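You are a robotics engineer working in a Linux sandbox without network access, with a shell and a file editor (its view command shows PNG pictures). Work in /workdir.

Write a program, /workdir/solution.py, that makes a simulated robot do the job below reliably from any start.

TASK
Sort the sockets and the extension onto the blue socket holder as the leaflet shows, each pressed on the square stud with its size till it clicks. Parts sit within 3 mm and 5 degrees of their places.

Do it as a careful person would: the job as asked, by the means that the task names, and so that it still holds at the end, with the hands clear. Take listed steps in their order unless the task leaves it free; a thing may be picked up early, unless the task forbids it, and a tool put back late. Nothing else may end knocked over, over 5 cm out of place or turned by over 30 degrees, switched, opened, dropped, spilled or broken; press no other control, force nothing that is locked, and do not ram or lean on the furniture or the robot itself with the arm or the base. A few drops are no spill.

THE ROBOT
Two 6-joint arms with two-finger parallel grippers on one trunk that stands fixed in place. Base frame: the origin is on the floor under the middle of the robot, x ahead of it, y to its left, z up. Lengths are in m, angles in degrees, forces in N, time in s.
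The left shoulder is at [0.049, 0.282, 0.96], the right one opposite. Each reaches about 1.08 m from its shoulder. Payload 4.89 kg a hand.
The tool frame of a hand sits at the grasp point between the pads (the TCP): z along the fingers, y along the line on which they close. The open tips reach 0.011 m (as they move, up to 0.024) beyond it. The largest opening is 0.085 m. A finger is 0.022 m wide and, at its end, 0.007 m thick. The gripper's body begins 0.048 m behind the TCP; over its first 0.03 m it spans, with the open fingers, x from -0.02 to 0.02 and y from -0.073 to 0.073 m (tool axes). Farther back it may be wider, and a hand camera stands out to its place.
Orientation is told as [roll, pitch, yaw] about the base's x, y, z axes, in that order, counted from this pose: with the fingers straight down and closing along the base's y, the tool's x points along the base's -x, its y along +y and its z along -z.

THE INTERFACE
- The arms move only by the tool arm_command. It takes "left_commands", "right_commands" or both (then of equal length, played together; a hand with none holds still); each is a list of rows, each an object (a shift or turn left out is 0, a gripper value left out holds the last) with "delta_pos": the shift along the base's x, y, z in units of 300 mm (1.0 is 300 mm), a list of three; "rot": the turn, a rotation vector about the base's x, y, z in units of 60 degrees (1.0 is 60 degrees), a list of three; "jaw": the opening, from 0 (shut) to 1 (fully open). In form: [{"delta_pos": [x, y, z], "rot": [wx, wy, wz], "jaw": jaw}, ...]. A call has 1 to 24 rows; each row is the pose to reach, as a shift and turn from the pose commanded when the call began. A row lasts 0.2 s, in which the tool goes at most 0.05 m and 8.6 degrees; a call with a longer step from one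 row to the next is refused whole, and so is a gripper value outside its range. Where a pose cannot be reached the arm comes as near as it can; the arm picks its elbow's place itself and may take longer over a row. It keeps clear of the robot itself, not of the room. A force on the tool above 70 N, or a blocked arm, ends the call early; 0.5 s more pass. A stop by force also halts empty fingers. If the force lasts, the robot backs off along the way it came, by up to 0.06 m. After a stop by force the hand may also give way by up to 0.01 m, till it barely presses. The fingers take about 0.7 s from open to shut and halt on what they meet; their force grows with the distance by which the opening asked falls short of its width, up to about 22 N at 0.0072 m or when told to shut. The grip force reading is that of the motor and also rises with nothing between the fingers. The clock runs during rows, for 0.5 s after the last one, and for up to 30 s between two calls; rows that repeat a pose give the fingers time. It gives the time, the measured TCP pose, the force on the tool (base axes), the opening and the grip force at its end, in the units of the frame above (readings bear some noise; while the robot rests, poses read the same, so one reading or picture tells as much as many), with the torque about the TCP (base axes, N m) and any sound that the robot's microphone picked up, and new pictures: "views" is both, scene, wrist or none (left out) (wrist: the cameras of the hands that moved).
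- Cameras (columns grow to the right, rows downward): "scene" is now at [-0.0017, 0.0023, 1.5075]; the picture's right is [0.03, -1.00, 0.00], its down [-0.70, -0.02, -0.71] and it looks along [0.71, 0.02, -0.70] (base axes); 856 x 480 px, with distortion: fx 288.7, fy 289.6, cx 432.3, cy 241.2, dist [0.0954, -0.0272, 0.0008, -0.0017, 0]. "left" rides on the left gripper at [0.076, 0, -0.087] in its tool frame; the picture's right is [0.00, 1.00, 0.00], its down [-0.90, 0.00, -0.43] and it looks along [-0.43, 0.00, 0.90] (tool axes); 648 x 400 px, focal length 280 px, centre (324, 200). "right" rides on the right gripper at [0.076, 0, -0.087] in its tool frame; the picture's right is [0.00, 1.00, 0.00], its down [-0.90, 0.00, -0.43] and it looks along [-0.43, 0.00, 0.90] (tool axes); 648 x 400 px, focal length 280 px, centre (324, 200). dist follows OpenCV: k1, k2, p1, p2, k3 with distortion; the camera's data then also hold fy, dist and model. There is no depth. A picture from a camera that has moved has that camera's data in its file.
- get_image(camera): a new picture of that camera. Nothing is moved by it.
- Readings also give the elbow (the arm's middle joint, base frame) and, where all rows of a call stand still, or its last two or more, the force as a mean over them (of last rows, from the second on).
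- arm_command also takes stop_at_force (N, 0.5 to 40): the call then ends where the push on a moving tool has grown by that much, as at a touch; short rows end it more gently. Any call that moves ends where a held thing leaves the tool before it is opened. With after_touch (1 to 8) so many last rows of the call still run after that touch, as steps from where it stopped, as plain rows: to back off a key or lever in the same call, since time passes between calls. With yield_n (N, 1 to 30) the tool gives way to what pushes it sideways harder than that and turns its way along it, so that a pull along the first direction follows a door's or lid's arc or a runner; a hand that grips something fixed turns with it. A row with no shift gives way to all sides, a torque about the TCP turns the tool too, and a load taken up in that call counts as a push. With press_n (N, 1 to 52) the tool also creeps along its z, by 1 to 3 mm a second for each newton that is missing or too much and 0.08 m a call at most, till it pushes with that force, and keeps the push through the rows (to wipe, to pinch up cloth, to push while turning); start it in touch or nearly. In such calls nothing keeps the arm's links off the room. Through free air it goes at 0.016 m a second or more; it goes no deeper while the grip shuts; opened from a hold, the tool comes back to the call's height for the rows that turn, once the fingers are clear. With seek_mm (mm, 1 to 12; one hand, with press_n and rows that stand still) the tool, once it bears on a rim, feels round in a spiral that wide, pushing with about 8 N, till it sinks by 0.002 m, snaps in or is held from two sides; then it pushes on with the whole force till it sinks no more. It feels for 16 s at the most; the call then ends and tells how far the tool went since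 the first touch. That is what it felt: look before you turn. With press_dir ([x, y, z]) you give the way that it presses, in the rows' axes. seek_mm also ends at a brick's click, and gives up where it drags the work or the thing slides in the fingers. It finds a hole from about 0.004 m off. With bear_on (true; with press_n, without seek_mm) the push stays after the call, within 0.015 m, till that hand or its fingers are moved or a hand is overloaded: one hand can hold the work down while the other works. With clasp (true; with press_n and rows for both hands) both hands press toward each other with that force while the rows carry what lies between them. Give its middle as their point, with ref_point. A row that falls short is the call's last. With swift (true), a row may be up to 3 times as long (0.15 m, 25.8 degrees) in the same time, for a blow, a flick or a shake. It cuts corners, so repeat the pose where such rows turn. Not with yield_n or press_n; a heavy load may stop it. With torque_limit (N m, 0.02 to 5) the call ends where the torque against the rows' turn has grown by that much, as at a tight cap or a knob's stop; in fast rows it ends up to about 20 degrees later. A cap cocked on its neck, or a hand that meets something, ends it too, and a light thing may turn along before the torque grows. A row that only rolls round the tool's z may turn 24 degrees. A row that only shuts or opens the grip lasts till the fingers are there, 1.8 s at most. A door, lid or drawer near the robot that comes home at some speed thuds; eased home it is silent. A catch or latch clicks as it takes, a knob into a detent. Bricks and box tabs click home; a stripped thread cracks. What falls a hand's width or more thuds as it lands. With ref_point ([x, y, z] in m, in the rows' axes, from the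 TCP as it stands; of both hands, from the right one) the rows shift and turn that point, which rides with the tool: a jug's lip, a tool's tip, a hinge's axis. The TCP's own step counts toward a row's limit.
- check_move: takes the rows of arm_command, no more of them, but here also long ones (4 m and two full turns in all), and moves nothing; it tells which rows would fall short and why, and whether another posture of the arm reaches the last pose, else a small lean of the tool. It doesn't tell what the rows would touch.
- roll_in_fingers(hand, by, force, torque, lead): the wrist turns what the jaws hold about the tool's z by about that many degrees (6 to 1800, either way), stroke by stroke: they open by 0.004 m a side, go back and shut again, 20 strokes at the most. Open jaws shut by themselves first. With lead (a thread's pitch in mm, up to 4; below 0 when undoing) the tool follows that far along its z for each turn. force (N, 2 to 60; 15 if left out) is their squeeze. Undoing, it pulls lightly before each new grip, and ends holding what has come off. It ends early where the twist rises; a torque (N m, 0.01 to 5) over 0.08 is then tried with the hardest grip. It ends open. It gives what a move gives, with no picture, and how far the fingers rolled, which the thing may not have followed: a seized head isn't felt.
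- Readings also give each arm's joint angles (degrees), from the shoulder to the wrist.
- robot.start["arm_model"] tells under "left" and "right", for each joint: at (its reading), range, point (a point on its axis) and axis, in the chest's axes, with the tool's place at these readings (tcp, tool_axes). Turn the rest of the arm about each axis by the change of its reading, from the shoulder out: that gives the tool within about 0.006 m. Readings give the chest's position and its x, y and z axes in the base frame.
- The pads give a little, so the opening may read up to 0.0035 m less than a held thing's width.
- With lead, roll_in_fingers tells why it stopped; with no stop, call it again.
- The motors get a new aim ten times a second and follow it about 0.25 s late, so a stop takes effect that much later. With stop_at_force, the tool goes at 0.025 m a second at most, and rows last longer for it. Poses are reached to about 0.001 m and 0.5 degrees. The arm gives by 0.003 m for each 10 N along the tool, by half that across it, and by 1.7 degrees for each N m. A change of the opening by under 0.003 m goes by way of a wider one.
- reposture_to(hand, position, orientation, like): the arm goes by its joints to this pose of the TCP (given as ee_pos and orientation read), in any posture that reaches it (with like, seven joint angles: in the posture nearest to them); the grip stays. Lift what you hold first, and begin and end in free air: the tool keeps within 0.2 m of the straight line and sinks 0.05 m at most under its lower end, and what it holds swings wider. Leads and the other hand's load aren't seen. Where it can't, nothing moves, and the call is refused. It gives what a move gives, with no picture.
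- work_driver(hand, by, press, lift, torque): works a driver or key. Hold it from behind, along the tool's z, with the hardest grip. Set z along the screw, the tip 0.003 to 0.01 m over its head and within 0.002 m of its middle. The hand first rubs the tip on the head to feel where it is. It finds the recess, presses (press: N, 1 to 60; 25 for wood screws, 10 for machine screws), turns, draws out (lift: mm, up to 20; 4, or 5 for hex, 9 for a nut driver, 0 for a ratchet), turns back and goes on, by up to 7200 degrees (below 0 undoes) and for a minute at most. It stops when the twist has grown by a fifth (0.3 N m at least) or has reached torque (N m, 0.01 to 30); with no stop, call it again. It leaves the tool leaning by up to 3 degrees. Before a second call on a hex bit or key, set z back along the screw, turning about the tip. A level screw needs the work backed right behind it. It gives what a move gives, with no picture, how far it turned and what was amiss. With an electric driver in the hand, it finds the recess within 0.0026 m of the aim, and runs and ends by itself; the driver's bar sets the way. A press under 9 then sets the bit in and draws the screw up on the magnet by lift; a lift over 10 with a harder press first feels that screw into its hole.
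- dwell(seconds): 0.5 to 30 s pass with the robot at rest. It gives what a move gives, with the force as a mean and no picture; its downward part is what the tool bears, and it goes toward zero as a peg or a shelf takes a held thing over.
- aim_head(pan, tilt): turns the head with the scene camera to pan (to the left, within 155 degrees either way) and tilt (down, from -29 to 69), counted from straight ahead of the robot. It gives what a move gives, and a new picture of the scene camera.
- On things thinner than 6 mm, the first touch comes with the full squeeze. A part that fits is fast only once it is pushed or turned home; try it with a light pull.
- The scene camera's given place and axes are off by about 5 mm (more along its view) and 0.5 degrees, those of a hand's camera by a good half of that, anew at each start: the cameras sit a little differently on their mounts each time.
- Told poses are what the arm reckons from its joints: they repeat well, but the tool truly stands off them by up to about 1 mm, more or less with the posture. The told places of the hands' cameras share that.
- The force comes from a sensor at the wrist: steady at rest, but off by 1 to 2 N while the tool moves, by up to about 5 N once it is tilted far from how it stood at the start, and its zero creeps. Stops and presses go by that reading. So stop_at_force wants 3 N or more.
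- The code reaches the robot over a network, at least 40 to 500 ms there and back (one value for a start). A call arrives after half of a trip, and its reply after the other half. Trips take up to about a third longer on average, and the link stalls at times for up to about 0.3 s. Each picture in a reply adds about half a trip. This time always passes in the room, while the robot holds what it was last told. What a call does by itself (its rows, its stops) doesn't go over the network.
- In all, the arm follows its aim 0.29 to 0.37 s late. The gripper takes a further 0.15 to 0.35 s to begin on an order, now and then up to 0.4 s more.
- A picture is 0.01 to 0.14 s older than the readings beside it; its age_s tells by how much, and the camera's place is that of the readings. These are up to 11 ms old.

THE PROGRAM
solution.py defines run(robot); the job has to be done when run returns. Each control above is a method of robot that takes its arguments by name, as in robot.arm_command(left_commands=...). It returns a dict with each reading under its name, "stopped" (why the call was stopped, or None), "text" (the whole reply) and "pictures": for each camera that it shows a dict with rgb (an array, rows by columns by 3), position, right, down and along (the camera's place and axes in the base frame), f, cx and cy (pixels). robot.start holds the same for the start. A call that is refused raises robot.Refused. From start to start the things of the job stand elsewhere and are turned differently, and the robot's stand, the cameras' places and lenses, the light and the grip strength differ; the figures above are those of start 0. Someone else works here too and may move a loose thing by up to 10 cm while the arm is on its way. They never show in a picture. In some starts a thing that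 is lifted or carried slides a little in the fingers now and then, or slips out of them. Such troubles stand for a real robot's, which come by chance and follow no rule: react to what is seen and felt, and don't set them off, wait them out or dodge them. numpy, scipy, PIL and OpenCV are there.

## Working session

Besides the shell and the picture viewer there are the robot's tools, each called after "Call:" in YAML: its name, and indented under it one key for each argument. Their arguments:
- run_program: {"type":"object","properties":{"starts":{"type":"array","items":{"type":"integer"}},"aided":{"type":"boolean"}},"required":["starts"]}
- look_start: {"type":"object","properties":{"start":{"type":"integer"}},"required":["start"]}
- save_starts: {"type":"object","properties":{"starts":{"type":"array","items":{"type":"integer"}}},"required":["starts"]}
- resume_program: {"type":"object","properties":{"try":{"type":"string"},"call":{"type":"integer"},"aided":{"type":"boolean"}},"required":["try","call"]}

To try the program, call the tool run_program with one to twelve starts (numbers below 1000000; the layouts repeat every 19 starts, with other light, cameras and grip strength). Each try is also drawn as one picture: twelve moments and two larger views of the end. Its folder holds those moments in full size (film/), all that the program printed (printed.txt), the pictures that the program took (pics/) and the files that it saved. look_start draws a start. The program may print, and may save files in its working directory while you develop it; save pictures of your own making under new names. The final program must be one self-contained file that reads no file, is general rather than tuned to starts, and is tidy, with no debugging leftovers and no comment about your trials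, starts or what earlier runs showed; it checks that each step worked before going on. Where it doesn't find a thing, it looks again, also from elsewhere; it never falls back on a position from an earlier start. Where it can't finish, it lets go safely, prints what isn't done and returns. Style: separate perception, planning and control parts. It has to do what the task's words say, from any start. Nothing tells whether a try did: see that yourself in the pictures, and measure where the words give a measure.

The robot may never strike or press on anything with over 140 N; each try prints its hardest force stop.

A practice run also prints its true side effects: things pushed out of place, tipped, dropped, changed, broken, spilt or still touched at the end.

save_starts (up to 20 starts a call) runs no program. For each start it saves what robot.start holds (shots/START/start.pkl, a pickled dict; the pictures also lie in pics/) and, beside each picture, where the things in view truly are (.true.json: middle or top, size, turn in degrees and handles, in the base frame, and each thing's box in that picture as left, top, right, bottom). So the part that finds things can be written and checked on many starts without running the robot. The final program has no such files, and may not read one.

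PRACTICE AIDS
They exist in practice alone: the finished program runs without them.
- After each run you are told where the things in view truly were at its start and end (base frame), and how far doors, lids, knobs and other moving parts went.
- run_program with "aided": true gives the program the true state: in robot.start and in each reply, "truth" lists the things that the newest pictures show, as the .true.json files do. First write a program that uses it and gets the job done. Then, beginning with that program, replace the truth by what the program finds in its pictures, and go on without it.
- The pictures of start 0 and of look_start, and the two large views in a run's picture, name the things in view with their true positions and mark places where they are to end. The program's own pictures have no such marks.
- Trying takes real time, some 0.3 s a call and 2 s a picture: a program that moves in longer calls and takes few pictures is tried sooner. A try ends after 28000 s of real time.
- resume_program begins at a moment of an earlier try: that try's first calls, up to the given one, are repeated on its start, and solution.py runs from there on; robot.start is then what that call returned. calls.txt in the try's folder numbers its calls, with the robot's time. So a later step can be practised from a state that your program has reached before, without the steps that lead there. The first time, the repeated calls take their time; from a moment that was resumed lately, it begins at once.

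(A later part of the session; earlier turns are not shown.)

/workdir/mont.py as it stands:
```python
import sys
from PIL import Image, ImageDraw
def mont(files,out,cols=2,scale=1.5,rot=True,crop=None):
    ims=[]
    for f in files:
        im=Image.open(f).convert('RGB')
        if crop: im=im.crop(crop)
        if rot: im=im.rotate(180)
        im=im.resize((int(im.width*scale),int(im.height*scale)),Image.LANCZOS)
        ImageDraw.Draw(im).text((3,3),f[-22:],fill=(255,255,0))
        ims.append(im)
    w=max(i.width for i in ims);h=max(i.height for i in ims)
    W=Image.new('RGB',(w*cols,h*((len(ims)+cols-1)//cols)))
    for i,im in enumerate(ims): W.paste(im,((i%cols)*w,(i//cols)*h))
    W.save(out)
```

Call:
run_program:
  starts: [95,96,97,98,99,100,101,102,103,104,105,106]
  aided: false

```text
start 95: the program ran to its end; ended at 1063 s after 493 calls; force stops 0; side effects: none; picture: runs/024_start95/film.png
truly, at the start (base frame, m): socket holder middle [0.81, 0.116, 0.753], turned 174.0 degrees; banded short socket middle [0.74, -0.195, 0.759], turned -131.0 degrees; banded short socket middle [0.903, 0.399, 0.759], turned 26.0 degrees; banded short socket middle [0.769, -0.113, 0.759], turned 163.0 degrees; banded short socket middle [0.666, 0.29, 0.759], turned -152.0 degrees; banded short socket middle [0.87, -0.023, 0.759], turned -122.0 degrees; banded short socket middle [0.694, 0.338, 0.759], turned -178.0 degrees; banded short socket middle [0.759, -0.306, 0.759], turned 89.0 degrees; banded deep socket middle [0.922, 0.326, 0.778], turned 28.0 degrees; banded deep socket middle [0.812, -0.279, 0.778], turned 81.0 degrees; banded deep socket middle [0.849, 0.352, 0.778], turned -108.0 degrees; banded deep socket middle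 [0.783, -0.001, 0.778], turned -19.0 degrees; banded short extension middle [0.753, 0.282, 0.777], turned 82.0 degrees; maxi fuse middle [0.766, -0.43, 0.765], turned -90.0 degrees; maxi fuse middle [0.812, -0.43, 0.765], turned -90.0 degrees; maxi fuse middle [0.858, -0.43, 0.765], turned -90.0 degrees
truly, at the end (base frame, m): socket holder middle [0.811, 0.117, 0.753], turned 174.0 degrees; banded short socket middle [0.945, 0.128, 0.775], turned -94.0 degrees; banded short socket middle [0.901, 0.133, 0.775], turned 84.0 degrees; banded short socket middle [0.857, 0.137, 0.775], turned 87.0 degrees; banded short socket middle [0.813, 0.142, 0.775], turned -96.0 degrees; banded short socket middle [0.769, 0.147, 0.775], turned -5.0 degrees; banded short socket middle [0.726, 0.151, 0.775], turned 174.0 degrees; banded short socket middle [0.682, 0.156, 0.775], turned 84.0 degrees; banded deep socket middle [0.93, 0.065, 0.795], turned -6.0 degrees; banded deep socket middle [0.868, 0.071, 0.794], turned 84.0 degrees; banded deep socket middle [0.807, 0.077, 0.794], turned -96.0 degrees; banded deep socket middle [0.745, 0.084, 0.795], turned -6.0 degrees; banded short extension middle [0.683, 0.09, 0.794], turned 84.0 degrees; clear panel lid middle [0.712, -0.63, 0.77], turned -90.0 degrees
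deep socket 13: it isn't seen on its stud
deep socket 13: the left arm was stopped in row 7 (left hand): the held thing left the tool; the commanded pose is now the measured one
socket 13: it slipped out of the fingers
All parts are on their studs.

start 96: the program ran to its end; ended at 964 s after 449 calls; force stops 0; side effects: none; picture: runs/024_start96/film.png
truly, at the start (base frame, m): socket holder middle [0.81, -0.03, 0.753], turned -90.0 degrees; banded short socket middle [0.672, 0.026, 0.759], turned 99.0 degrees; banded short socket middle [0.872, 0.278, 0.759], turned 63.0 degrees; banded short socket middle [0.927, -0.087, 0.759], turned 161.0 degrees; banded short socket middle [0.689, -0.091, 0.759], turned 70.0 degrees; banded short socket middle [0.865, -0.272, 0.759], turned -152.0 degrees; banded short socket middle [0.866, 0.21, 0.759], turned 115.0 degrees; banded short socket middle [0.697, 0.111, 0.759], turned -26.0 degrees; banded deep socket middle [0.619, 0.231, 0.778], turned 89.0 degrees; banded deep socket middle [0.787, -0.262, 0.778], turned -126.0 degrees; banded deep socket middle [0.633, 0.101, 0.778], turned 20.0 degrees; banded deep socket middle [0.837, -0.452, 0.778], turned -71.0 degrees; banded short extension middle [0.796, 0.194, 0.777], turned 120.0 degrees
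truly, at the end (base frame, m): socket holder middle [0.81, -0.03, 0.753], turned -90.0 degrees; banded short socket middle [0.785, 0.102, 0.775], turned 91.0 degrees; banded short socket middle [0.785, 0.058, 0.775], turned 0.0 degrees; banded short socket middle [0.785, 0.014, 0.775], turned 179.0 degrees; banded short socket middle [0.785, -0.03, 0.775], turned 89.0 degrees; banded short socket middle [0.785, -0.074, 0.775], turned -180.0 degrees; banded short socket middle [0.785, -0.118, 0.775], turned -179.0 degrees; banded short socket middle [0.785, -0.162, 0.775], turned -90.0 degrees; banded deep socket middle [0.85, 0.094, 0.794], turned 90.0 degrees; banded deep socket middle [0.85, 0.032, 0.795], turned -91.0 degrees; banded deep socket middle [0.851, -0.029, 0.795], turned 89.0 degrees; banded deep socket middle [0.85, -0.092, 0.794], turned -180.0 degrees; banded short extension middle [0.85, -0.154, 0.794], turned 90.0 degrees; maxi fuse middle [0.716, -0.53, 0.765], turned -90.0 degrees; clear panel lid middle [0.662, -0.73, 0.77], turned -90.0 degrees; maxi fuse middle [0.762, -0.53, 0.765], turned -90.0 degrees
socket 13: it isn't between the fingers
All parts are on their studs.

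start 97: the program ran to its end; ended at 1041 s after 477 calls; force stops 0; side effects: none; picture: runs/024_start97/film.png
truly, at the start (base frame, m): socket holder middle [0.601, -0.005, 0.753], turned -16.0 degrees; banded short socket middle [0.58, -0.295, 0.759], turned 79.0 degrees; banded short socket middle [0.481, 0.157, 0.759], turned -136.0 degrees; banded short socket middle [0.706, -0.21, 0.759], turned -48.0 degrees; banded short socket middle [0.806, 0.182, 0.759], turned -149.0 degrees; banded short socket middle [0.536, -0.266, 0.759], turned -175.0 degrees; banded short socket middle [0.745, 0.166, 0.759], turned 152.0 degrees; banded short socket middle [0.668, -0.32, 0.759], turned -31.0 degrees; banded deep socket middle [0.535, 0.145, 0.778], turned 173.0 degrees; banded deep socket middle [0.598, -0.452, 0.778], turned -37.0 degrees; banded deep socket middle [0.611, 0.169, 0.778], turned -139.0 degrees; banded deep socket middle [0.462, -0.256, 0.778], turned -179.0 degrees; banded short extension middle [0.913, 0.157, 0.777], turned 164.0 degrees; maxi fuse middle [0.566, -0.58, 0.765], turned -90.0 degrees; maxi fuse middle [0.612, -0.58, 0.765], turned -90.0 degrees; maxi fuse middle [0.658, -0.58, 0.765], turned -90.0 degrees
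truly, at the end (base frame, m): socket holder middle [0.601, -0.005, 0.753], turned -16.0 degrees; banded short socket middle [0.467, 0.009, 0.775], turned 164.0 degrees; banded short socket middle [0.509, -0.004, 0.775], turned -107.0 degrees; banded short socket middle [0.552, -0.016, 0.775], turned -106.0 degrees; banded short socket middle [0.594, -0.029, 0.775], turned -106.0 degrees; banded short socket middle [0.636, -0.041, 0.775], turned 73.0 degrees; banded short socket middle [0.678, -0.054, 0.775], turned 164.0 degrees; banded short socket middle [0.72, -0.066, 0.775], turned -17.0 degrees; banded deep socket middle [0.493, 0.069, 0.794], turned 164.0 degrees; banded deep socket middle [0.553, 0.051, 0.794], turned -17.0 degrees; banded deep socket middle [0.612, 0.034, 0.794], turned 164.0 degrees; banded deep socket middle [0.672, 0.016, 0.794], turned 163.0 degrees; banded short extension middle [0.731, -0.001, 0.794], turned 161.0 degrees; maxi fuse middle [0.566, -0.58, 0.765], turned -90.0 degrees; maxi fuse middle [0.612, -0.58, 0.765], turned -90.0 degrees; maxi fuse middle [0.658, -0.58, 0.765], turned -90.0 degrees
deep socket 19: it slipped out of the fingers
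socket 19: it slipped out of the fingers
All parts are on their studs.

start 98: the program ran to its end; ended at 1389 s after 643 calls; force stops 0; side effects: none; picture: runs/024_start98/film.png
truly, at the start (base frame, m): socket holder middle [0.775, -0.044, 0.753], turned -91.0 degrees; banded short socket middle [0.665, -0.253, 0.759], turned -17.0 degrees; banded short socket middle [0.637, 0.054, 0.759], turned -94.0 degrees; banded short socket middle [0.715, -0.304, 0.759], turned 16.0 degrees; banded short socket middle [0.641, 0.208, 0.759], turned -37.0 degrees; banded short socket middle [0.935, -0.281, 0.759], turned 136.0 degrees; banded short socket middle [0.841, 0.244, 0.759], turned -180.0 degrees; banded short socket middle [0.644, -0.156, 0.759], turned -108.0 degrees; banded deep socket middle [0.738, 0.182, 0.778], turned 28.0 degrees; banded deep socket middle [0.801, -0.288, 0.778], turned -32.0 degrees; banded deep socket middle [0.911, -0.063, 0.778], turned 51.0 degrees; banded deep socket middle [1.037, -0.275, 0.778], turned -154.0 degrees; banded short extension middle [0.933, 0.127, 0.777], turned -50.0 degrees; maxi fuse middle [0.716, -0.53, 0.765], turned -90.0 degrees; maxi fuse middle [0.762, -0.53, 0.765], turned -90.0 degrees; maxi fuse middle [0.808, -0.53, 0.765], turned -90.0 degrees
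truly, at the end (base frame, m): socket holder middle [0.775, -0.044, 0.753], turned -91.0 degrees; banded short socket middle [0.754, 0.089, 0.775], turned -1.0 degrees; banded short socket middle [0.753, 0.045, 0.775], turned -91.0 degrees; banded short socket middle [0.751, 0.001, 0.775], turned 89.0 degrees; banded short socket middle [0.75, -0.043, 0.775], turned -1.0 degrees; banded short socket middle [0.749, -0.087, 0.775], turned 88.0 degrees; banded short socket middle [0.748, -0.131, 0.775], turned -92.0 degrees; banded short socket middle [0.747, -0.175, 0.775], turned 178.0 degrees; banded deep socket middle [0.818, 0.079, 0.794], turned -1.0 degrees; banded deep socket middle [0.817, 0.017, 0.795], turned -91.0 degrees; banded deep socket middle [0.815, -0.045, 0.794], turned 88.0 degrees; banded deep socket middle [0.814, -0.107, 0.795], turned -179.0 degrees; banded short extension middle [0.812, -0.169, 0.794], turned -91.0 degrees; maxi fuse middle [0.716, -0.53, 0.765], turned -90.0 degrees; clear panel lid middle [0.662, -0.73, 0.77], turned -90.0 degrees; maxi fuse middle [0.762, -0.53, 0.765], turned -90.0 degrees
deep socket 19: it slipped out of the fingers
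extension: it slipped out of the fingers
socket 10: it slipped out of the fingers
socket 10: it slipped out of the fingers
socket 10: it slipped out of the fingers
socket 14: it isn't between the fingers
socket 17: it slipped out of the fingers
socket 17: it slipped out of the fingers
All parts are on their studs.

start 99: the program ran to its end; ended at 800 s after 407 calls; force stops 0; side effects: none; picture: runs/024_start99/film.png
truly, at the start (base frame, m): socket holder middle [0.694, 0.046, 0.753], turned -92.0 degrees; banded short socket middle [0.577, -0.269, 0.759], turned 177.0 degrees; banded short socket middle [0.486, 0.122, 0.759], turned -179.0 degrees; banded short socket middle [0.659, -0.24, 0.759], turned -100.0 degrees; banded short socket middle [0.477, 0.04, 0.759], turned 126.0 degrees; banded short socket middle [0.528, -0.23, 0.759], turned 170.0 degrees; banded short socket middle [0.538, 0.081, 0.759], turned 65.0 degrees; banded short socket middle [0.567, -0.156, 0.759], turned -19.0 degrees; banded deep socket middle [0.496, 0.246, 0.778], turned 111.0 degrees; banded deep socket middle [0.561, -0.087, 0.778], turned -9.0 degrees; banded deep socket middle [0.574, 0.208, 0.778], turned -12.0 degrees; banded deep socket middle [0.796, -0.215, 0.778], turned -43.0 degrees; banded short extension middle [0.504, 0.378, 0.777], turned -27.0 degrees; maxi fuse middle [0.566, -0.48, 0.765], turned -90.0 degrees; maxi fuse middle [0.612, -0.48, 0.765], turned -90.0 degrees; socket set leaflet middle [0.898, 0.072, 0.873], turned -87.0 degrees
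truly, at the end (base frame, m): socket holder middle [0.695, 0.046, 0.753], turned -92.0 degrees; banded short socket middle [0.675, 0.179, 0.775], turned 177.0 degrees; banded short socket middle [0.673, 0.135, 0.775], turned 177.0 degrees; banded short socket middle [0.672, 0.091, 0.775], turned -93.0 degrees; banded short socket middle [0.67, 0.047, 0.775], turned 87.0 degrees; banded short socket middle [0.668, 0.003, 0.775], turned 178.0 degrees; banded short socket middle [0.666, -0.041, 0.775], turned 88.0 degrees; banded short socket middle [0.664, -0.085, 0.775], turned -93.0 degrees; banded deep socket middle [0.74, 0.168, 0.794], turned 88.0 degrees; banded deep socket middle [0.737, 0.107, 0.794], turned -92.0 degrees; banded deep socket middle [0.735, 0.044, 0.795], turned -92.0 degrees; banded deep socket middle [0.732, -0.017, 0.794], turned -93.0 degrees; banded short extension middle [0.729, -0.079, 0.794], turned -93.0 degrees; maxi fuse middle [0.566, -0.48, 0.765], turned -90.0 degrees; clear panel lid middle [0.512, -0.68, 0.77], turned -90.0 degrees; maxi fuse middle [0.612, -0.48, 0.765], turned -90.0 degrees
deep socket 13: it slipped out of the fingers
All parts are on their studs.

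start 100: the program ran to its end; ended at 1404 s after 623 calls; force stops 0; side effects: none; picture: runs/024_start100/film.png
truly, at the start (base frame, m): socket holder middle [0.781, 0.037, 0.753], turned -93.0 degrees; banded short socket middle [0.846, -0.21, 0.759], turned 56.0 degrees; banded short socket middle [0.9, 0.333, 0.759], turned 6.0 degrees; banded short socket middle [0.572, -0.338, 0.759], turned 36.0 degrees; banded short socket middle [0.751, 0.253, 0.759], turned -44.0 degrees; banded short socket middle [0.677, -0.134, 0.759], turned -105.0 degrees; banded short socket middle [0.684, 0.314, 0.759], turned 32.0 degrees; banded short socket middle [0.702, -0.245, 0.759], turned 165.0 degrees; banded deep socket middle [0.854, 0.253, 0.778], turned 86.0 degrees; banded deep socket middle [0.788, -0.378, 0.778], turned -17.0 degrees; banded deep socket middle [0.627, 0.24, 0.778], turned 37.0 degrees; banded deep socket middle [0.658, -0.025, 0.778], turned 106.0 degrees; banded short extension middle [0.673, 0.121, 0.777], turned -8.0 degrees; maxi fuse middle [0.666, -0.48, 0.765], turned -90.0 degrees; maxi fuse middle [0.712, -0.48, 0.765], turned -90.0 degrees; maxi fuse middle [0.758, -0.48, 0.765], turned -90.0 degrees
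truly, at the end (base frame, m): socket holder middle [0.781, 0.037, 0.753], turned -93.0 degrees; banded short socket middle [0.764, 0.17, 0.775], turned -93.0 degrees; banded short socket middle [0.761, 0.127, 0.775], turned 86.0 degrees; banded short socket middle [0.759, 0.083, 0.775], turned 87.0 degrees; banded short socket middle [0.756, 0.039, 0.775], turned -3.0 degrees; banded short socket middle [0.754, -0.005, 0.775], turned -93.0 degrees; banded short socket middle [0.751, -0.049, 0.775], turned 87.0 degrees; banded short socket middle [0.749, -0.093, 0.775], turned 86.0 degrees; banded deep socket middle [0.829, 0.158, 0.795], turned 86.0 degrees; banded deep socket middle [0.825, 0.097, 0.794], turned -3.0 degrees; banded deep socket middle [0.821, 0.035, 0.795], turned -4.0 degrees; banded deep socket middle [0.818, -0.027, 0.794], turned 177.0 degrees; banded short extension middle [0.814, -0.089, 0.794], turned -3.0 degrees; clear panel lid middle [0.612, -0.68, 0.77], turned -90.0 degrees; maxi fuse middle [0.666, -0.48, 0.765], turned -90.0 degrees; maxi fuse middle [0.712, -0.48, 0.765], turned -90.0 degrees
deep socket 21: it isn't seen to be straight in the fingers
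socket 10: it isn't between the fingers
socket 10: it slipped out of the fingers
socket 12: it slipped out of the fingers
socket 14: it slipped out of the fingers
socket 17: it slipped out of the fingers
All parts are on their studs.

start 101: the program ran to its end; ended at 1113 s after 551 calls; force stops 0; side effects: none; picture: runs/024_start101/film.png
truly, at the start (base frame, m): socket holder middle [0.81, 0.12, 0.753], turned -90.0 degrees; banded short socket middle [0.727, -0.077, 0.759], turned -139.0 degrees; banded short socket middle [0.873, 0.397, 0.759], turned 43.0 degrees; banded short socket middle [0.756, -0.175, 0.759], turned -47.0 degrees; banded short socket middle [0.627, 0.107, 0.759], turned -133.0 degrees; banded short socket middle [0.632, -0.033, 0.759], turned -29.0 degrees; banded short socket middle [0.644, 0.235, 0.759], turned -23.0 degrees; banded short socket middle [0.933, 0.082, 0.759], turned -41.0 degrees; banded deep socket middle [0.687, 0.172, 0.778], turned -21.0 degrees; banded deep socket middle [0.777, -0.261, 0.778], turned -99.0 degrees; banded deep socket middle [0.709, 0.293, 0.778], turned -151.0 degrees; banded deep socket middle [0.882, -0.111, 0.778], turned 24.0 degrees; banded short extension middle [0.92, 0.333, 0.777], turned 49.0 degrees; maxi fuse middle [0.716, -0.38, 0.765], turned -90.0 degrees; maxi fuse middle [0.762, -0.38, 0.765], turned -90.0 degrees; maxi fuse middle [0.808, -0.38, 0.765], turned -90.0 degrees
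truly, at the end (base frame, m): socket holder middle [0.81, 0.12, 0.753], turned -90.0 degrees; banded short socket middle [0.785, 0.252, 0.775], turned 180.0 degrees; banded short socket middle [0.785, 0.208, 0.775], turned 0.0 degrees; banded short socket middle [0.785, 0.164, 0.775], turned 0.0 degrees; banded short socket middle [0.785, 0.12, 0.775], turned -90.0 degrees; banded short socket middle [0.785, 0.076, 0.775], turned -90.0 degrees; banded short socket middle [0.785, 0.032, 0.775], turned 0.0 degrees; banded short socket middle [0.785, -0.012, 0.775], turned -91.0 degrees; banded deep socket middle [0.85, 0.244, 0.795], turned -1.0 degrees; banded deep socket middle [0.85, 0.181, 0.795], turned 1.0 degrees; banded deep socket middle [0.85, 0.12, 0.795], turned 180.0 degrees; banded deep socket middle [0.85, 0.058, 0.794], turned 90.0 degrees; banded short extension middle [0.85, -0.004, 0.794], turned 0.0 degrees; clear panel lid middle [0.662, -0.58, 0.77], turned -90.0 degrees; maxi fuse middle [0.716, -0.38, 0.765], turned -90.0 degrees
socket 10: it slipped out of the fingers
socket 10: it slipped out of the fingers
socket 10: it isn't between the fingers
socket 14: it slipped out of the fingers
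All parts are on their studs.

start 102: the program ran to its end; ended at 836 s after 436 calls; force stops 0; side effects: none; picture: runs/024_start102/film.png
truly, at the start (base frame, m): socket holder middle [0.719, -0.029, 0.753], turned -90.0 degrees; banded short socket middle [0.725, -0.436, 0.759], turned 117.0 degrees; banded short socket middle [0.591, 0.33, 0.759], turned 35.0 degrees; banded short socket middle [0.603, -0.235, 0.759], turned 91.0 degrees; banded short socket middle [0.704, 0.304, 0.759], turned 6.0 degrees; banded short socket middle [0.733, -0.222, 0.759], turned 155.0 degrees; banded short socket middle [0.611, -0.053, 0.759], turned 34.0 degrees; banded short socket middle [0.551, -0.051, 0.759], turned 60.0 degrees; banded deep socket middle [0.827, -0.022, 0.778], turned 124.0 degrees; banded deep socket middle [0.821, -0.202, 0.778], turned -28.0 degrees; banded deep socket middle [0.809, 0.262, 0.778], turned -36.0 degrees; banded deep socket middle [0.54, -0.124, 0.778], turned -147.0 degrees; banded short extension middle [0.588, 0.171, 0.777], turned -41.0 degrees; maxi fuse middle [0.616, -0.53, 0.765], turned -90.0 degrees; maxi fuse middle [0.662, -0.53, 0.765], turned -90.0 degrees; maxi fuse middle [0.708, -0.53, 0.765], turned -90.0 degrees
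truly, at the end (base frame, m): socket holder middle [0.72, -0.029, 0.753], turned -90.0 degrees; banded short socket middle [0.695, 0.103, 0.775], turned 89.0 degrees; banded short socket middle [0.695, 0.059, 0.775], turned -91.0 degrees; banded short socket middle [0.695, 0.015, 0.775], turned 90.0 degrees; banded short socket middle [0.695, -0.029, 0.775], turned 0.0 degrees; banded short socket middle [0.695, -0.073, 0.775], turned -180.0 degrees; banded short socket middle [0.694, -0.117, 0.775], turned 90.0 degrees; banded short socket middle [0.694, -0.161, 0.775], turned 0.0 degrees; banded deep socket middle [0.76, 0.095, 0.794], turned 179.0 degrees; banded deep socket middle [0.76, 0.033, 0.794], turned -90.0 degrees; banded deep socket middle [0.76, -0.029, 0.795], turned -91.0 degrees; banded deep socket middle [0.759, -0.091, 0.794], turned 180.0 degrees; banded short extension middle [0.759, -0.153, 0.794], turned 1.0 degrees; maxi fuse middle [0.616, -0.53, 0.765], turned -90.0 degrees; maxi fuse middle [0.662, -0.53, 0.765], turned -90.0 degrees; clear panel lid middle [0.562, -0.73, 0.77], turned -90.0 degrees
All parts are on their studs.

start 103: the program ran to its end; ended at 905 s after 422 calls; force stops 0; side effects: none; picture: runs/024_start103/film.png
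truly, at the start (base frame, m): socket holder middle [0.647, -0.042, 0.753], turned -128.0 degrees; banded short socket middle [0.569, -0.313, 0.759], turned 145.0 degrees; banded short socket middle [0.837, 0.03, 0.759], turned -4.0 degrees; banded short socket middle [0.658, -0.317, 0.759], turned -43.0 degrees; banded short socket middle [0.697, 0.279, 0.759], turned 159.0 degrees; banded short socket middle [0.783, -0.243, 0.759], turned 32.0 degrees; banded short socket middle [0.777, 0.318, 0.759], turned 90.0 degrees; banded short socket middle [0.716, -0.244, 0.759], turned -147.0 degrees; banded deep socket middle [0.833, 0.183, 0.778], turned -82.0 degrees; banded deep socket middle [0.84, -0.179, 0.778], turned -93.0 degrees; banded deep socket middle [0.686, 0.209, 0.778], turned -170.0 degrees; banded deep socket middle [0.838, -0.345, 0.778], turned -78.0 degrees; banded short extension middle [0.872, 0.291, 0.777], turned 26.0 degrees; maxi fuse middle [0.616, -0.53, 0.765], turned -90.0 degrees; maxi fuse middle [0.662, -0.53, 0.765], turned -90.0 degrees; maxi fuse middle [0.708, -0.53, 0.765], turned -90.0 degrees
truly, at the end (base frame, m): socket holder middle [0.648, -0.042, 0.753], turned -128.0 degrees; banded short socket middle [0.708, 0.078, 0.775], turned 143.0 degrees; banded short socket middle [0.682, 0.043, 0.775], turned -38.0 degrees; banded short socket middle [0.655, 0.008, 0.775], turned -37.0 degrees; banded short socket middle [0.628, -0.027, 0.775], turned 142.0 degrees; banded short socket middle [0.601, -0.062, 0.775], turned -38.0 degrees; banded short socket middle [0.574, -0.097, 0.775], turned 142.0 degrees; banded short socket middle [0.547, -0.131, 0.775], turned -128.0 degrees; banded deep socket middle [0.755,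 0.032, 0.794], turned -37.0 degrees; banded deep socket middle [0.717, -0.017, 0.794], turned -38.0 degrees; banded deep socket middle [0.679, -0.066, 0.794], turned -129.0 degrees; banded deep socket middle [0.642, -0.116, 0.794], turned -38.0 degrees; banded short extension middle [0.604, -0.165, 0.794], turned 52.0 degrees; maxi fuse middle [0.616, -0.53, 0.765], turned -90.0 degrees; maxi fuse middle [0.662, -0.53, 0.765], turned -90.0 degrees; clear panel lid middle [0.562, -0.73, 0.77], turned -90.0 degrees
All parts are on their studs.

start 104: the program ran to its end; ended at 818 s after 413 calls; force stops 0; side effects: none; picture: runs/024_start104/film.png
truly, at the start (base frame, m): socket holder middle [0.653, 0.05, 0.753], turned -91.0 degrees; banded short socket middle [0.533, -0.197, 0.759], turned 60.0 degrees; banded short socket middle [0.597, 0.266, 0.759], turned -5.0 degrees; banded short socket middle [0.846, -0.304, 0.759], turned -168.0 degrees; banded short socket middle [0.9, 0.312, 0.759], turned 99.0 degrees; banded short socket middle [0.761, -0.215, 0.759], turned -63.0 degrees; banded short socket middle [0.578, 0.339, 0.759], turned 11.0 degrees; banded short socket middle [0.496, -0.072, 0.759], turned 32.0 degrees; banded deep socket middle [0.737, 0.322, 0.778], turned -7.0 degrees; banded deep socket middle [0.665, -0.172, 0.778], turned 10.0 degrees; banded deep socket middle [0.762, 0.202, 0.778], turned -117.0 degrees; banded deep socket middle [0.732, -0.269, 0.778], turned -171.0 degrees; banded short extension middle [0.479, 0.168, 0.777], turned -45.0 degrees; maxi fuse middle [0.612, -0.43, 0.765], turned -90.0 degrees; maxi fuse middle [0.658, -0.43, 0.765], turned -90.0 degrees; maxi fuse middle [0.566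, -0.43, 0.765], turned -90.0 degrees
truly, at the end (base frame, m): socket holder middle [0.653, 0.05, 0.753], turned -91.0 degrees; banded short socket middle [0.631, 0.182, 0.775], turned 89.0 degrees; banded short socket middle [0.63, 0.138, 0.775], turned 1.0 degrees; banded short socket middle [0.629, 0.094, 0.775], turned -91.0 degrees; banded short socket middle [0.628, 0.051, 0.775], turned 178.0 degrees; banded short socket middle [0.627, 0.007, 0.775], turned -91.0 degrees; banded short socket middle [0.626, -0.037, 0.775], turned 89.0 degrees; banded short socket middle [0.625, -0.081, 0.775], turned 89.0 degrees; banded deep socket middle [0.696, 0.173, 0.794], turned -1.0 degrees; banded deep socket middle [0.695, 0.111, 0.794], turned 88.0 degrees; banded deep socket middle [0.693, 0.049, 0.794], turned 179.0 degrees; banded deep socket middle [0.691, -0.013, 0.794], turned -91.0 degrees; banded short extension middle [0.69, -0.075, 0.794], turned -91.0 degrees; clear panel lid middle [0.512, -0.63, 0.77], turned -90.0 degrees; maxi fuse middle [0.566, -0.43, 0.765], turned -90.0 degrees; maxi fuse middle [0.612, -0.43, 0.765], turned -90.0 degrees
All parts are on their studs.

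start 105: the program ran to its end; ended at 1043 s after 455 calls; force stops 0; side effects: none; picture: runs/024_start105/film.png
truly, at the start (base frame, m): socket holder middle [0.754, -0.065, 0.753], turned -87.0 degrees; banded short socket middle [0.866, -0.227, 0.759], turned 173.0 degrees; banded short socket middle [0.745, 0.162, 0.759], turned -3.0 degrees; banded short socket middle [0.563, -0.108, 0.759], turned 115.0 degrees; banded short socket middle [0.583, -0.241, 0.759], turned 164.0 degrees; banded short socket middle [0.674, -0.301, 0.759], turned 17.0 degrees; banded short socket middle [0.841, 0.248, 0.759], turned 137.0 degrees; banded short socket middle [0.574, -0.388, 0.759], turned -53.0 degrees; banded deep socket middle [0.629, 0.1, 0.778], turned 35.0 degrees; banded deep socket middle [0.653, -0.209, 0.778], turned 101.0 degrees; banded deep socket middle [0.648, -0.043, 0.778], turned 9.0 degrees; banded deep socket middle [0.788, -0.32, 0.778], turned 149.0 degrees; banded short extension middle [0.891, 0.161, 0.777], turned -112.0 degrees
truly, at the end (base frame, m): socket holder middle [0.754, -0.065, 0.753], turned -87.0 degrees; banded short socket middle [0.723, 0.066, 0.775], turned -180.0 degrees; banded short socket middle [0.725, 0.022, 0.775], turned 3.0 degrees; banded short socket middle [0.727, -0.022, 0.775], turned 92.0 degrees; banded short socket middle [0.729, -0.066, 0.775], turned -179.0 degrees; banded short socket middle [0.731, -0.11, 0.775], turned 2.0 degrees; banded short socket middle [0.733, -0.154, 0.775], turned -177.0 degrees; banded short socket middle [0.735, -0.198, 0.775], turned 2.0 degrees; banded deep socket middle [0.789, 0.061, 0.794], turned 2.0 degrees; banded deep socket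 middle [0.791, -0.001, 0.794], turned -178.0 degrees; banded deep socket middle [0.794, -0.063, 0.794], turned 92.0 degrees; banded deep socket middle [0.797, -0.125, 0.794], turned -177.0 degrees; banded short extension middle [0.8, -0.187, 0.794], turned -177.0 degrees; maxi fuse middle [0.666, -0.58, 0.765], turned -90.0 degrees; maxi fuse middle [0.712, -0.58, 0.765], turned -90.0 degrees; clear panel lid middle [0.612, -0.78, 0.77], turned -90.0 degrees
socket 10: it isn't between the fingers
All parts are on their studs.

start 106: the program ran to its end; ended at 847 s after 416 calls; force stops 0; side effects: none; picture: runs/024_start106/film.png
truly, at the start (base frame, m): socket holder middle [0.738, 0.115, 0.753], turned -1.0 degrees; banded short socket middle [0.593, -0.104, 0.759], turned 122.0 degrees; banded short socket middle [0.625, 0.292, 0.759], turned 129.0 degrees; banded short socket middle [0.782, 0.015, 0.759], turned -61.0 degrees; banded short socket middle [0.856, 0.416, 0.759], turned -26.0 degrees; banded short socket middle [0.71, -0.167, 0.759], turned 85.0 degrees; banded short socket middle [0.746, 0.359, 0.759], turned -178.0 degrees; banded short socket middle [0.859, -0.228, 0.759], turned 47.0 degrees; banded deep socket middle [0.745, -0.076, 0.778], turned -2.0 degrees; banded deep socket middle [0.839, -0.055, 0.778], turned -80.0 degrees; banded deep socket middle [0.676, 0.23, 0.778], turned 105.0 degrees; banded deep socket middle [0.683, -0.023, 0.778], turned 10.0 degrees; banded short extension middle [0.76, 0.256, 0.777], turned 69.0 degrees; maxi fuse middle [0.666, -0.43, 0.765], turned -90.0 degrees; maxi fuse middle [0.712, -0.43, 0.765], turned -90.0 degrees; maxi fuse middle [0.758, -0.43, 0.765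], turned -90.0 degrees
truly, at the end (base frame, m): socket holder middle [0.738, 0.115, 0.753], turned -1.0 degrees; banded short socket middle [0.606, 0.093, 0.775], turned 88.0 degrees; banded short socket middle [0.65, 0.092, 0.775], turned 179.0 degrees; banded short socket middle [0.694, 0.091, 0.775], turned -90.0 degrees; banded short socket middle [0.738, 0.09, 0.775], turned 89.0 degrees; banded short socket middle [0.782, 0.089, 0.775], turned 179.0 degrees; banded short socket middle [0.826, 0.088, 0.775], turned 89.0 degrees; banded short socket middle [0.87, 0.087, 0.775], turned 89.0 degrees; banded deep socket middle [0.615, 0.158, 0.795], turned -2.0 degrees; banded deep socket middle [0.677, 0.156, 0.794], turned -90.0 degrees; banded deep socket middle [0.739, 0.155, 0.794], turned 89.0 degrees; banded deep socket middle [0.801, 0.154, 0.794], turned -2.0 degrees; banded short extension middle [0.863, 0.152, 0.794], turned 88.0 degrees; clear panel lid middle [0.612, -0.63, 0.77], turned -90.0 degrees; maxi fuse middle [0.666, -0.43, 0.765], turned -90.0 degrees; maxi fuse middle [0.712, -0.43, 0.765], turned -90.0 degrees
All parts are on their studs.
```

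```bash
cd /workdir && ls runs/024_start95 && cat runs/024_start95/printed.txt | cut -c1-300 && ls runs/024_start95/pics | head -5 && ls runs/024_start95/pics | wc -l && sed -n 1,110p runs/024_start95/calls.txt | cut -c1-220
```

```text
calls.txt
film
film.png
pics
printed.txt
solution.py
deep socket 13: it isn't seen on its stud
deep socket 13: the left arm was stopped in row 7 (left hand): the held thing left the tool; the commanded pose is now the measured one
socket 13: it slipped out of the fingers
All parts are on their studs.
000_left.json
000_left.png
000_right.json
000_right.png
000_scene.json
316
1 2.9 s arm_command
2 6.0 s arm_command
3 7.2 s aim_head
4 17.8 s arm_command
5 17.9 s get_image
6 21.3 s arm_command
7 21.4 s get_image
8 24.7 s arm_command
9 24.8 s get_image
10 28.2 s arm_command
11 28.3 s get_image
12 38.8 s arm_command
13 38.9 s get_image
14 40.8 s arm_command
15 40.9 s get_image
16 43.1 s arm_command
17 43.2 s get_image
18 45.6 s arm_command
19 45.7 s get_image
20 47.9 s arm_command
21 47.9 s get_image
22 49.9 s arm_command
23 50.0 s get_image
24 53.6 s arm_command
25 58.3 s arm_command
26 58.4 s get_image
27 61.6 s arm_command
28 61.7 s get_image
29 65.1 s arm_command
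30 65.2 s get_image
31 68.6 s arm_command
32 68.7 s get_image
33 78.1 s arm_command
34 78.2 s get_image
35 80.2 s arm_command
36 80.3 s get_image
37 82.5 s arm_command
38 82.6 s get_image
39 84.9 s arm_command
40 85.0 s get_image
41 87.2 s arm_command
42 87.3 s get_image
43 89.3 s arm_command
44 89.4 s get_image
45 101.2 s arm_command
46 105.7 s arm_command
47 105.8 s get_image
48 107.8 s arm_command
49 109.6 s arm_command
50 111.3 s arm_command
51 115.0 s arm_command
52 115.1 s get_image
53 117.0 s arm_command
54 117.1 s get_image
55 122.2 s arm_command
56 122.3 s get_image
57 124.7 s arm_command
58 127.0 s arm_command
59 127.1 s get_image
60 128.9 s arm_command
61 130.6 s arm_command
62 133.0 s arm_command
63 135.8 s arm_command
64 135.9 s get_image
65 137.8 s arm_command
66 140.1 s arm_command
67 140.2 s get_image
68 142.1 s arm_command
69 143.8 s arm_command
70 146.3 s arm_command
71 149.1 s arm_command
72 149.2 s get_image
73 151.6 s arm_command
74 153.9 s arm_command
75 154.0 s get_image
76 155.8 s arm_command
77 157.5 s arm_command
78 159.9 s arm_command
79 162.7 s arm_command
80 162.8 s get_image
81 165.3 s arm_command
82 167.6 s arm_command
83 167.7 s get_image
84 169.5 s arm_command
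85 171.2 s arm_command
86 173.4 s arm_command
87 176.2 s arm_command
88 176.3 s get_image
89 178.2 s arm_command
90 180.5 s arm_command
91 180.6 s get_image
92 182.4 s arm_command
93 184.8 s arm_command
94 188.4 s arm_command
95 188.5 s get_image
96 190.8 s arm_command
97 193.3 s arm_command
98 193.4 s get_image
99 195.2 s arm_command
100 197.3 s arm_command
101 200.9 s arm_command
102 201.0 s get_image
103 203.3 s arm_command
104 205.6 s arm_command
105 205.7 s get_image
106 207.6 s arm_command
107 209.3 s arm_command
108 211.8 s arm_command
109 229.1 s arm_command
110 232.8 s arm_command
```

View /workdir/runs/024_start95/film.png

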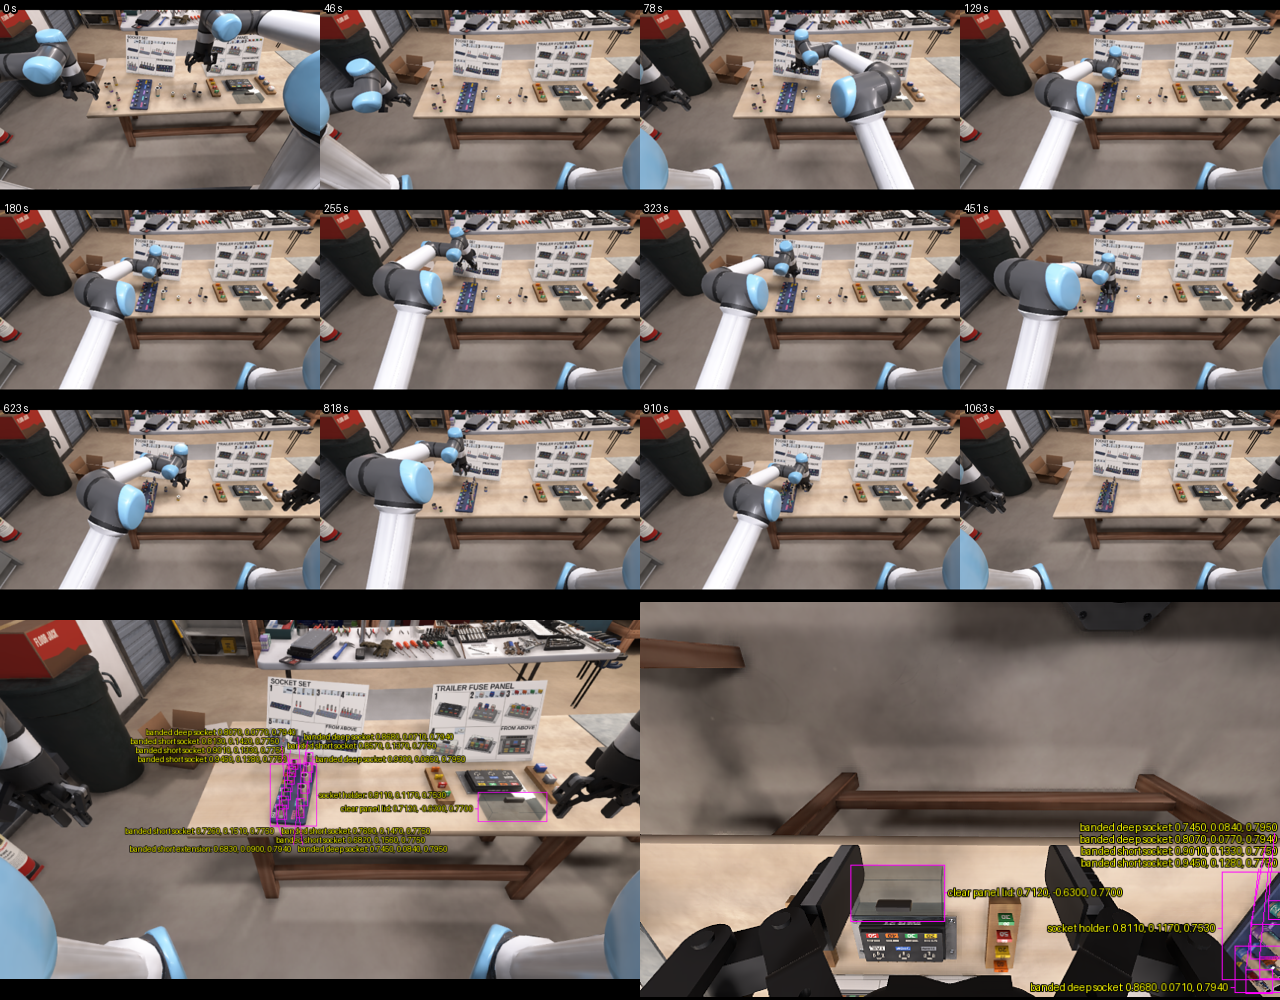

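```bash
cd /workdir && sed -n 110,190p runs/024_start95/calls.txt | tr '\n' ';' | cut -c1-3000; echo; ls runs/024_start95/pics | grep png | sed -n 20,75p | tr '\n' ' '; cat pv.py; cat pl.py
```

```text
110 232.8 s arm_command;111 232.8 s get_image;112 235.2 s arm_command;113 237.5 s arm_command;114 237.6 s get_image;115 239.5 s arm_command;116 241.2 s arm_command;117 243.2 s arm_command;118 247.5 s arm_command;119 250.4 s arm_command;120 252.7 s arm_command;121 254.9 s arm_command;122 255.0 s get_image;123 259.3 s arm_command;124 259.4 s get_image;125 263.0 s arm_command;126 263.1 s get_image;127 268.0 s arm_command;128 268.1 s get_image;129 270.9 s arm_command;130 271.0 s get_image;131 275.1 s arm_command;132 275.3 s get_image;133 280.7 s arm_command;134 280.8 s get_image;135 288.3 s arm_command;136 289.9 s arm_command;137 293.5 s arm_command;138 295.3 s arm_command;139 297.0 s arm_command;140 300.2 s arm_command;141 300.2 s get_image;142 304.4 s arm_command;143 304.5 s get_image;144 310.0 s arm_command;145 310.1 s get_image;146 317.4 s arm_command;147 319.0 s arm_command;148 322.6 s arm_command;149 324.9 s arm_command;150 327.6 s arm_command;151 329.0 s arm_command;152 330.7 s arm_command;153 330.8 s get_image;154 336.2 s arm_command;155 340.3 s arm_command;156 340.4 s get_image;157 342.4 s arm_command;158 344.1 s arm_command;159 345.9 s arm_command;160 349.8 s arm_command;161 349.9 s get_image;162 352.0 s arm_command;163 352.0 s get_image;164 358.1 s arm_command;165 358.2 s get_image;166 360.3 s arm_command;167 362.8 s arm_command;168 362.9 s get_image;169 364.8 s arm_command;170 366.5 s arm_command;171 369.3 s arm_command;172 372.6 s arm_command;173 374.9 s arm_command;174 377.1 s arm_command;175 377.2 s get_image;176 382.5 s arm_command;177 386.7 s arm_command;178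 386.8 s get_image;179 388.6 s arm_command;180 390.3 s arm_command;181 394.1 s arm_command;182 394.2 s get_image;183 396.0 s arm_command;184 396.1 s get_image;185 401.1 s arm_command;186 401.2 s get_image;187 403.5 s arm_command;188 405.9 s arm_command;189 405.9 s get_image;190 407.9 s arm_command;

045_right.png 047_right.png 050_right.png 052_right.png 054_right.png 058_left.png 065_left.png 067_left.png 070_left.png 073_left.png 080_left.png 083_left.png 089_left.png 093_left.png 099_left.png 102_left.png 108_left.png 112_left.png 116_left.png 120_left.png 125_left.png 128_left.png 136_left.png 139_left.png 149_left.png 151_left.png 153_left.png 155_left.png 158_left.png 160_left.png 162_left.png 170_left.png 173_left.png 175_left.png 184_left.png 188_right.png 193_right.png 195_right.png 197_right.png 201_right.png 208_right.png 212_left.png 216_left.png 218_left.png 220_left.png 224_left.png 230_left.png 232_left.png 238_left.png 240_left.png 242_left.png 245_left.png 253_left.png 255_left.png 260_left.png 262_left.png # pv.py run scale cols call [call...]  -> pics/m.png ; shows the pictures of these get_image calls
import sys,glob,os
from mont import mont
def pic(run,call):
    calls=[int(l.split()[0]) for l in open(f'runs/{run}/calls.txt') if 'get_image' in l or 'aim_head' in l]
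    files=sorted(glob.glob(f'runs/{run}/pics/*.png'),key=lambda f:int(os.path.basename(f).split('_')[0]))[3:]
    return files[max(i for i,c in enumerate(calls) if c<=call)]
if __name__=='__main__':
    run=sys.argv[1]; F=[pic(run,int(c)) for c in sys.argv[4:]]; print([f[-14:] for f in F])
    mont(F,'pics/m.png',cols=int(sys.argv[3]),scale=float(sys.argv[2]),rot=False)
# loading a run's pictures as Views
import json,re,pickle,numpy as np
from PIL import Image
from pv import pic
import lib
def nums(s): return [float(x) for x in re.findall(r'-?\d+\.?\d*',s)]
_M={}
def mounts(run):
    if run not in _M:
        L=[l for l in open(f'runs/{run}/dev.txt') if ' holder [' in l and l.count('[')==4]
        C=pickle.load(open(f'runs/{run}/calls.pkl','rb')); m={}
        for l in L:
            n=nums(l); side=C[int(n[0])-1][1]['camera']; m[side]=np.r_[np.array(n[6:9])/1e3,np.radians(n[9:12])]
        _M[run]=m,C
    return _M[run]
def view(run,call):
    f=pic(run,call); j=json.load(open(f[:-4]+'.json')); j['rgb']=np.array(Image.open(f).convert('RGB'))
    side='left' if 'left' in f else 'right'; m,C=mounts(run)
    w=[o[side+'_gripper_width'] for n,k,o in C[:call] if side+'_gripper_width' in o][-1]
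    return lib.View(j,m[side],w)
```

```bash
cd /workdir && python pv.py 024_start95 0.66 3 52 54 59 64 95 111 114 122 124 128 132 141 143 153 161
```

```text
['s/065_left.png', 's/067_left.png', 's/073_left.png', 's/080_left.png', 's/116_left.png', 's/136_left.png', 's/139_left.png', 's/149_left.png', 's/151_left.png', 's/155_left.png', 's/160_left.png', 's/170_left.png', 's/173_left.png', 's/184_left.png', '/193_right.png']
```

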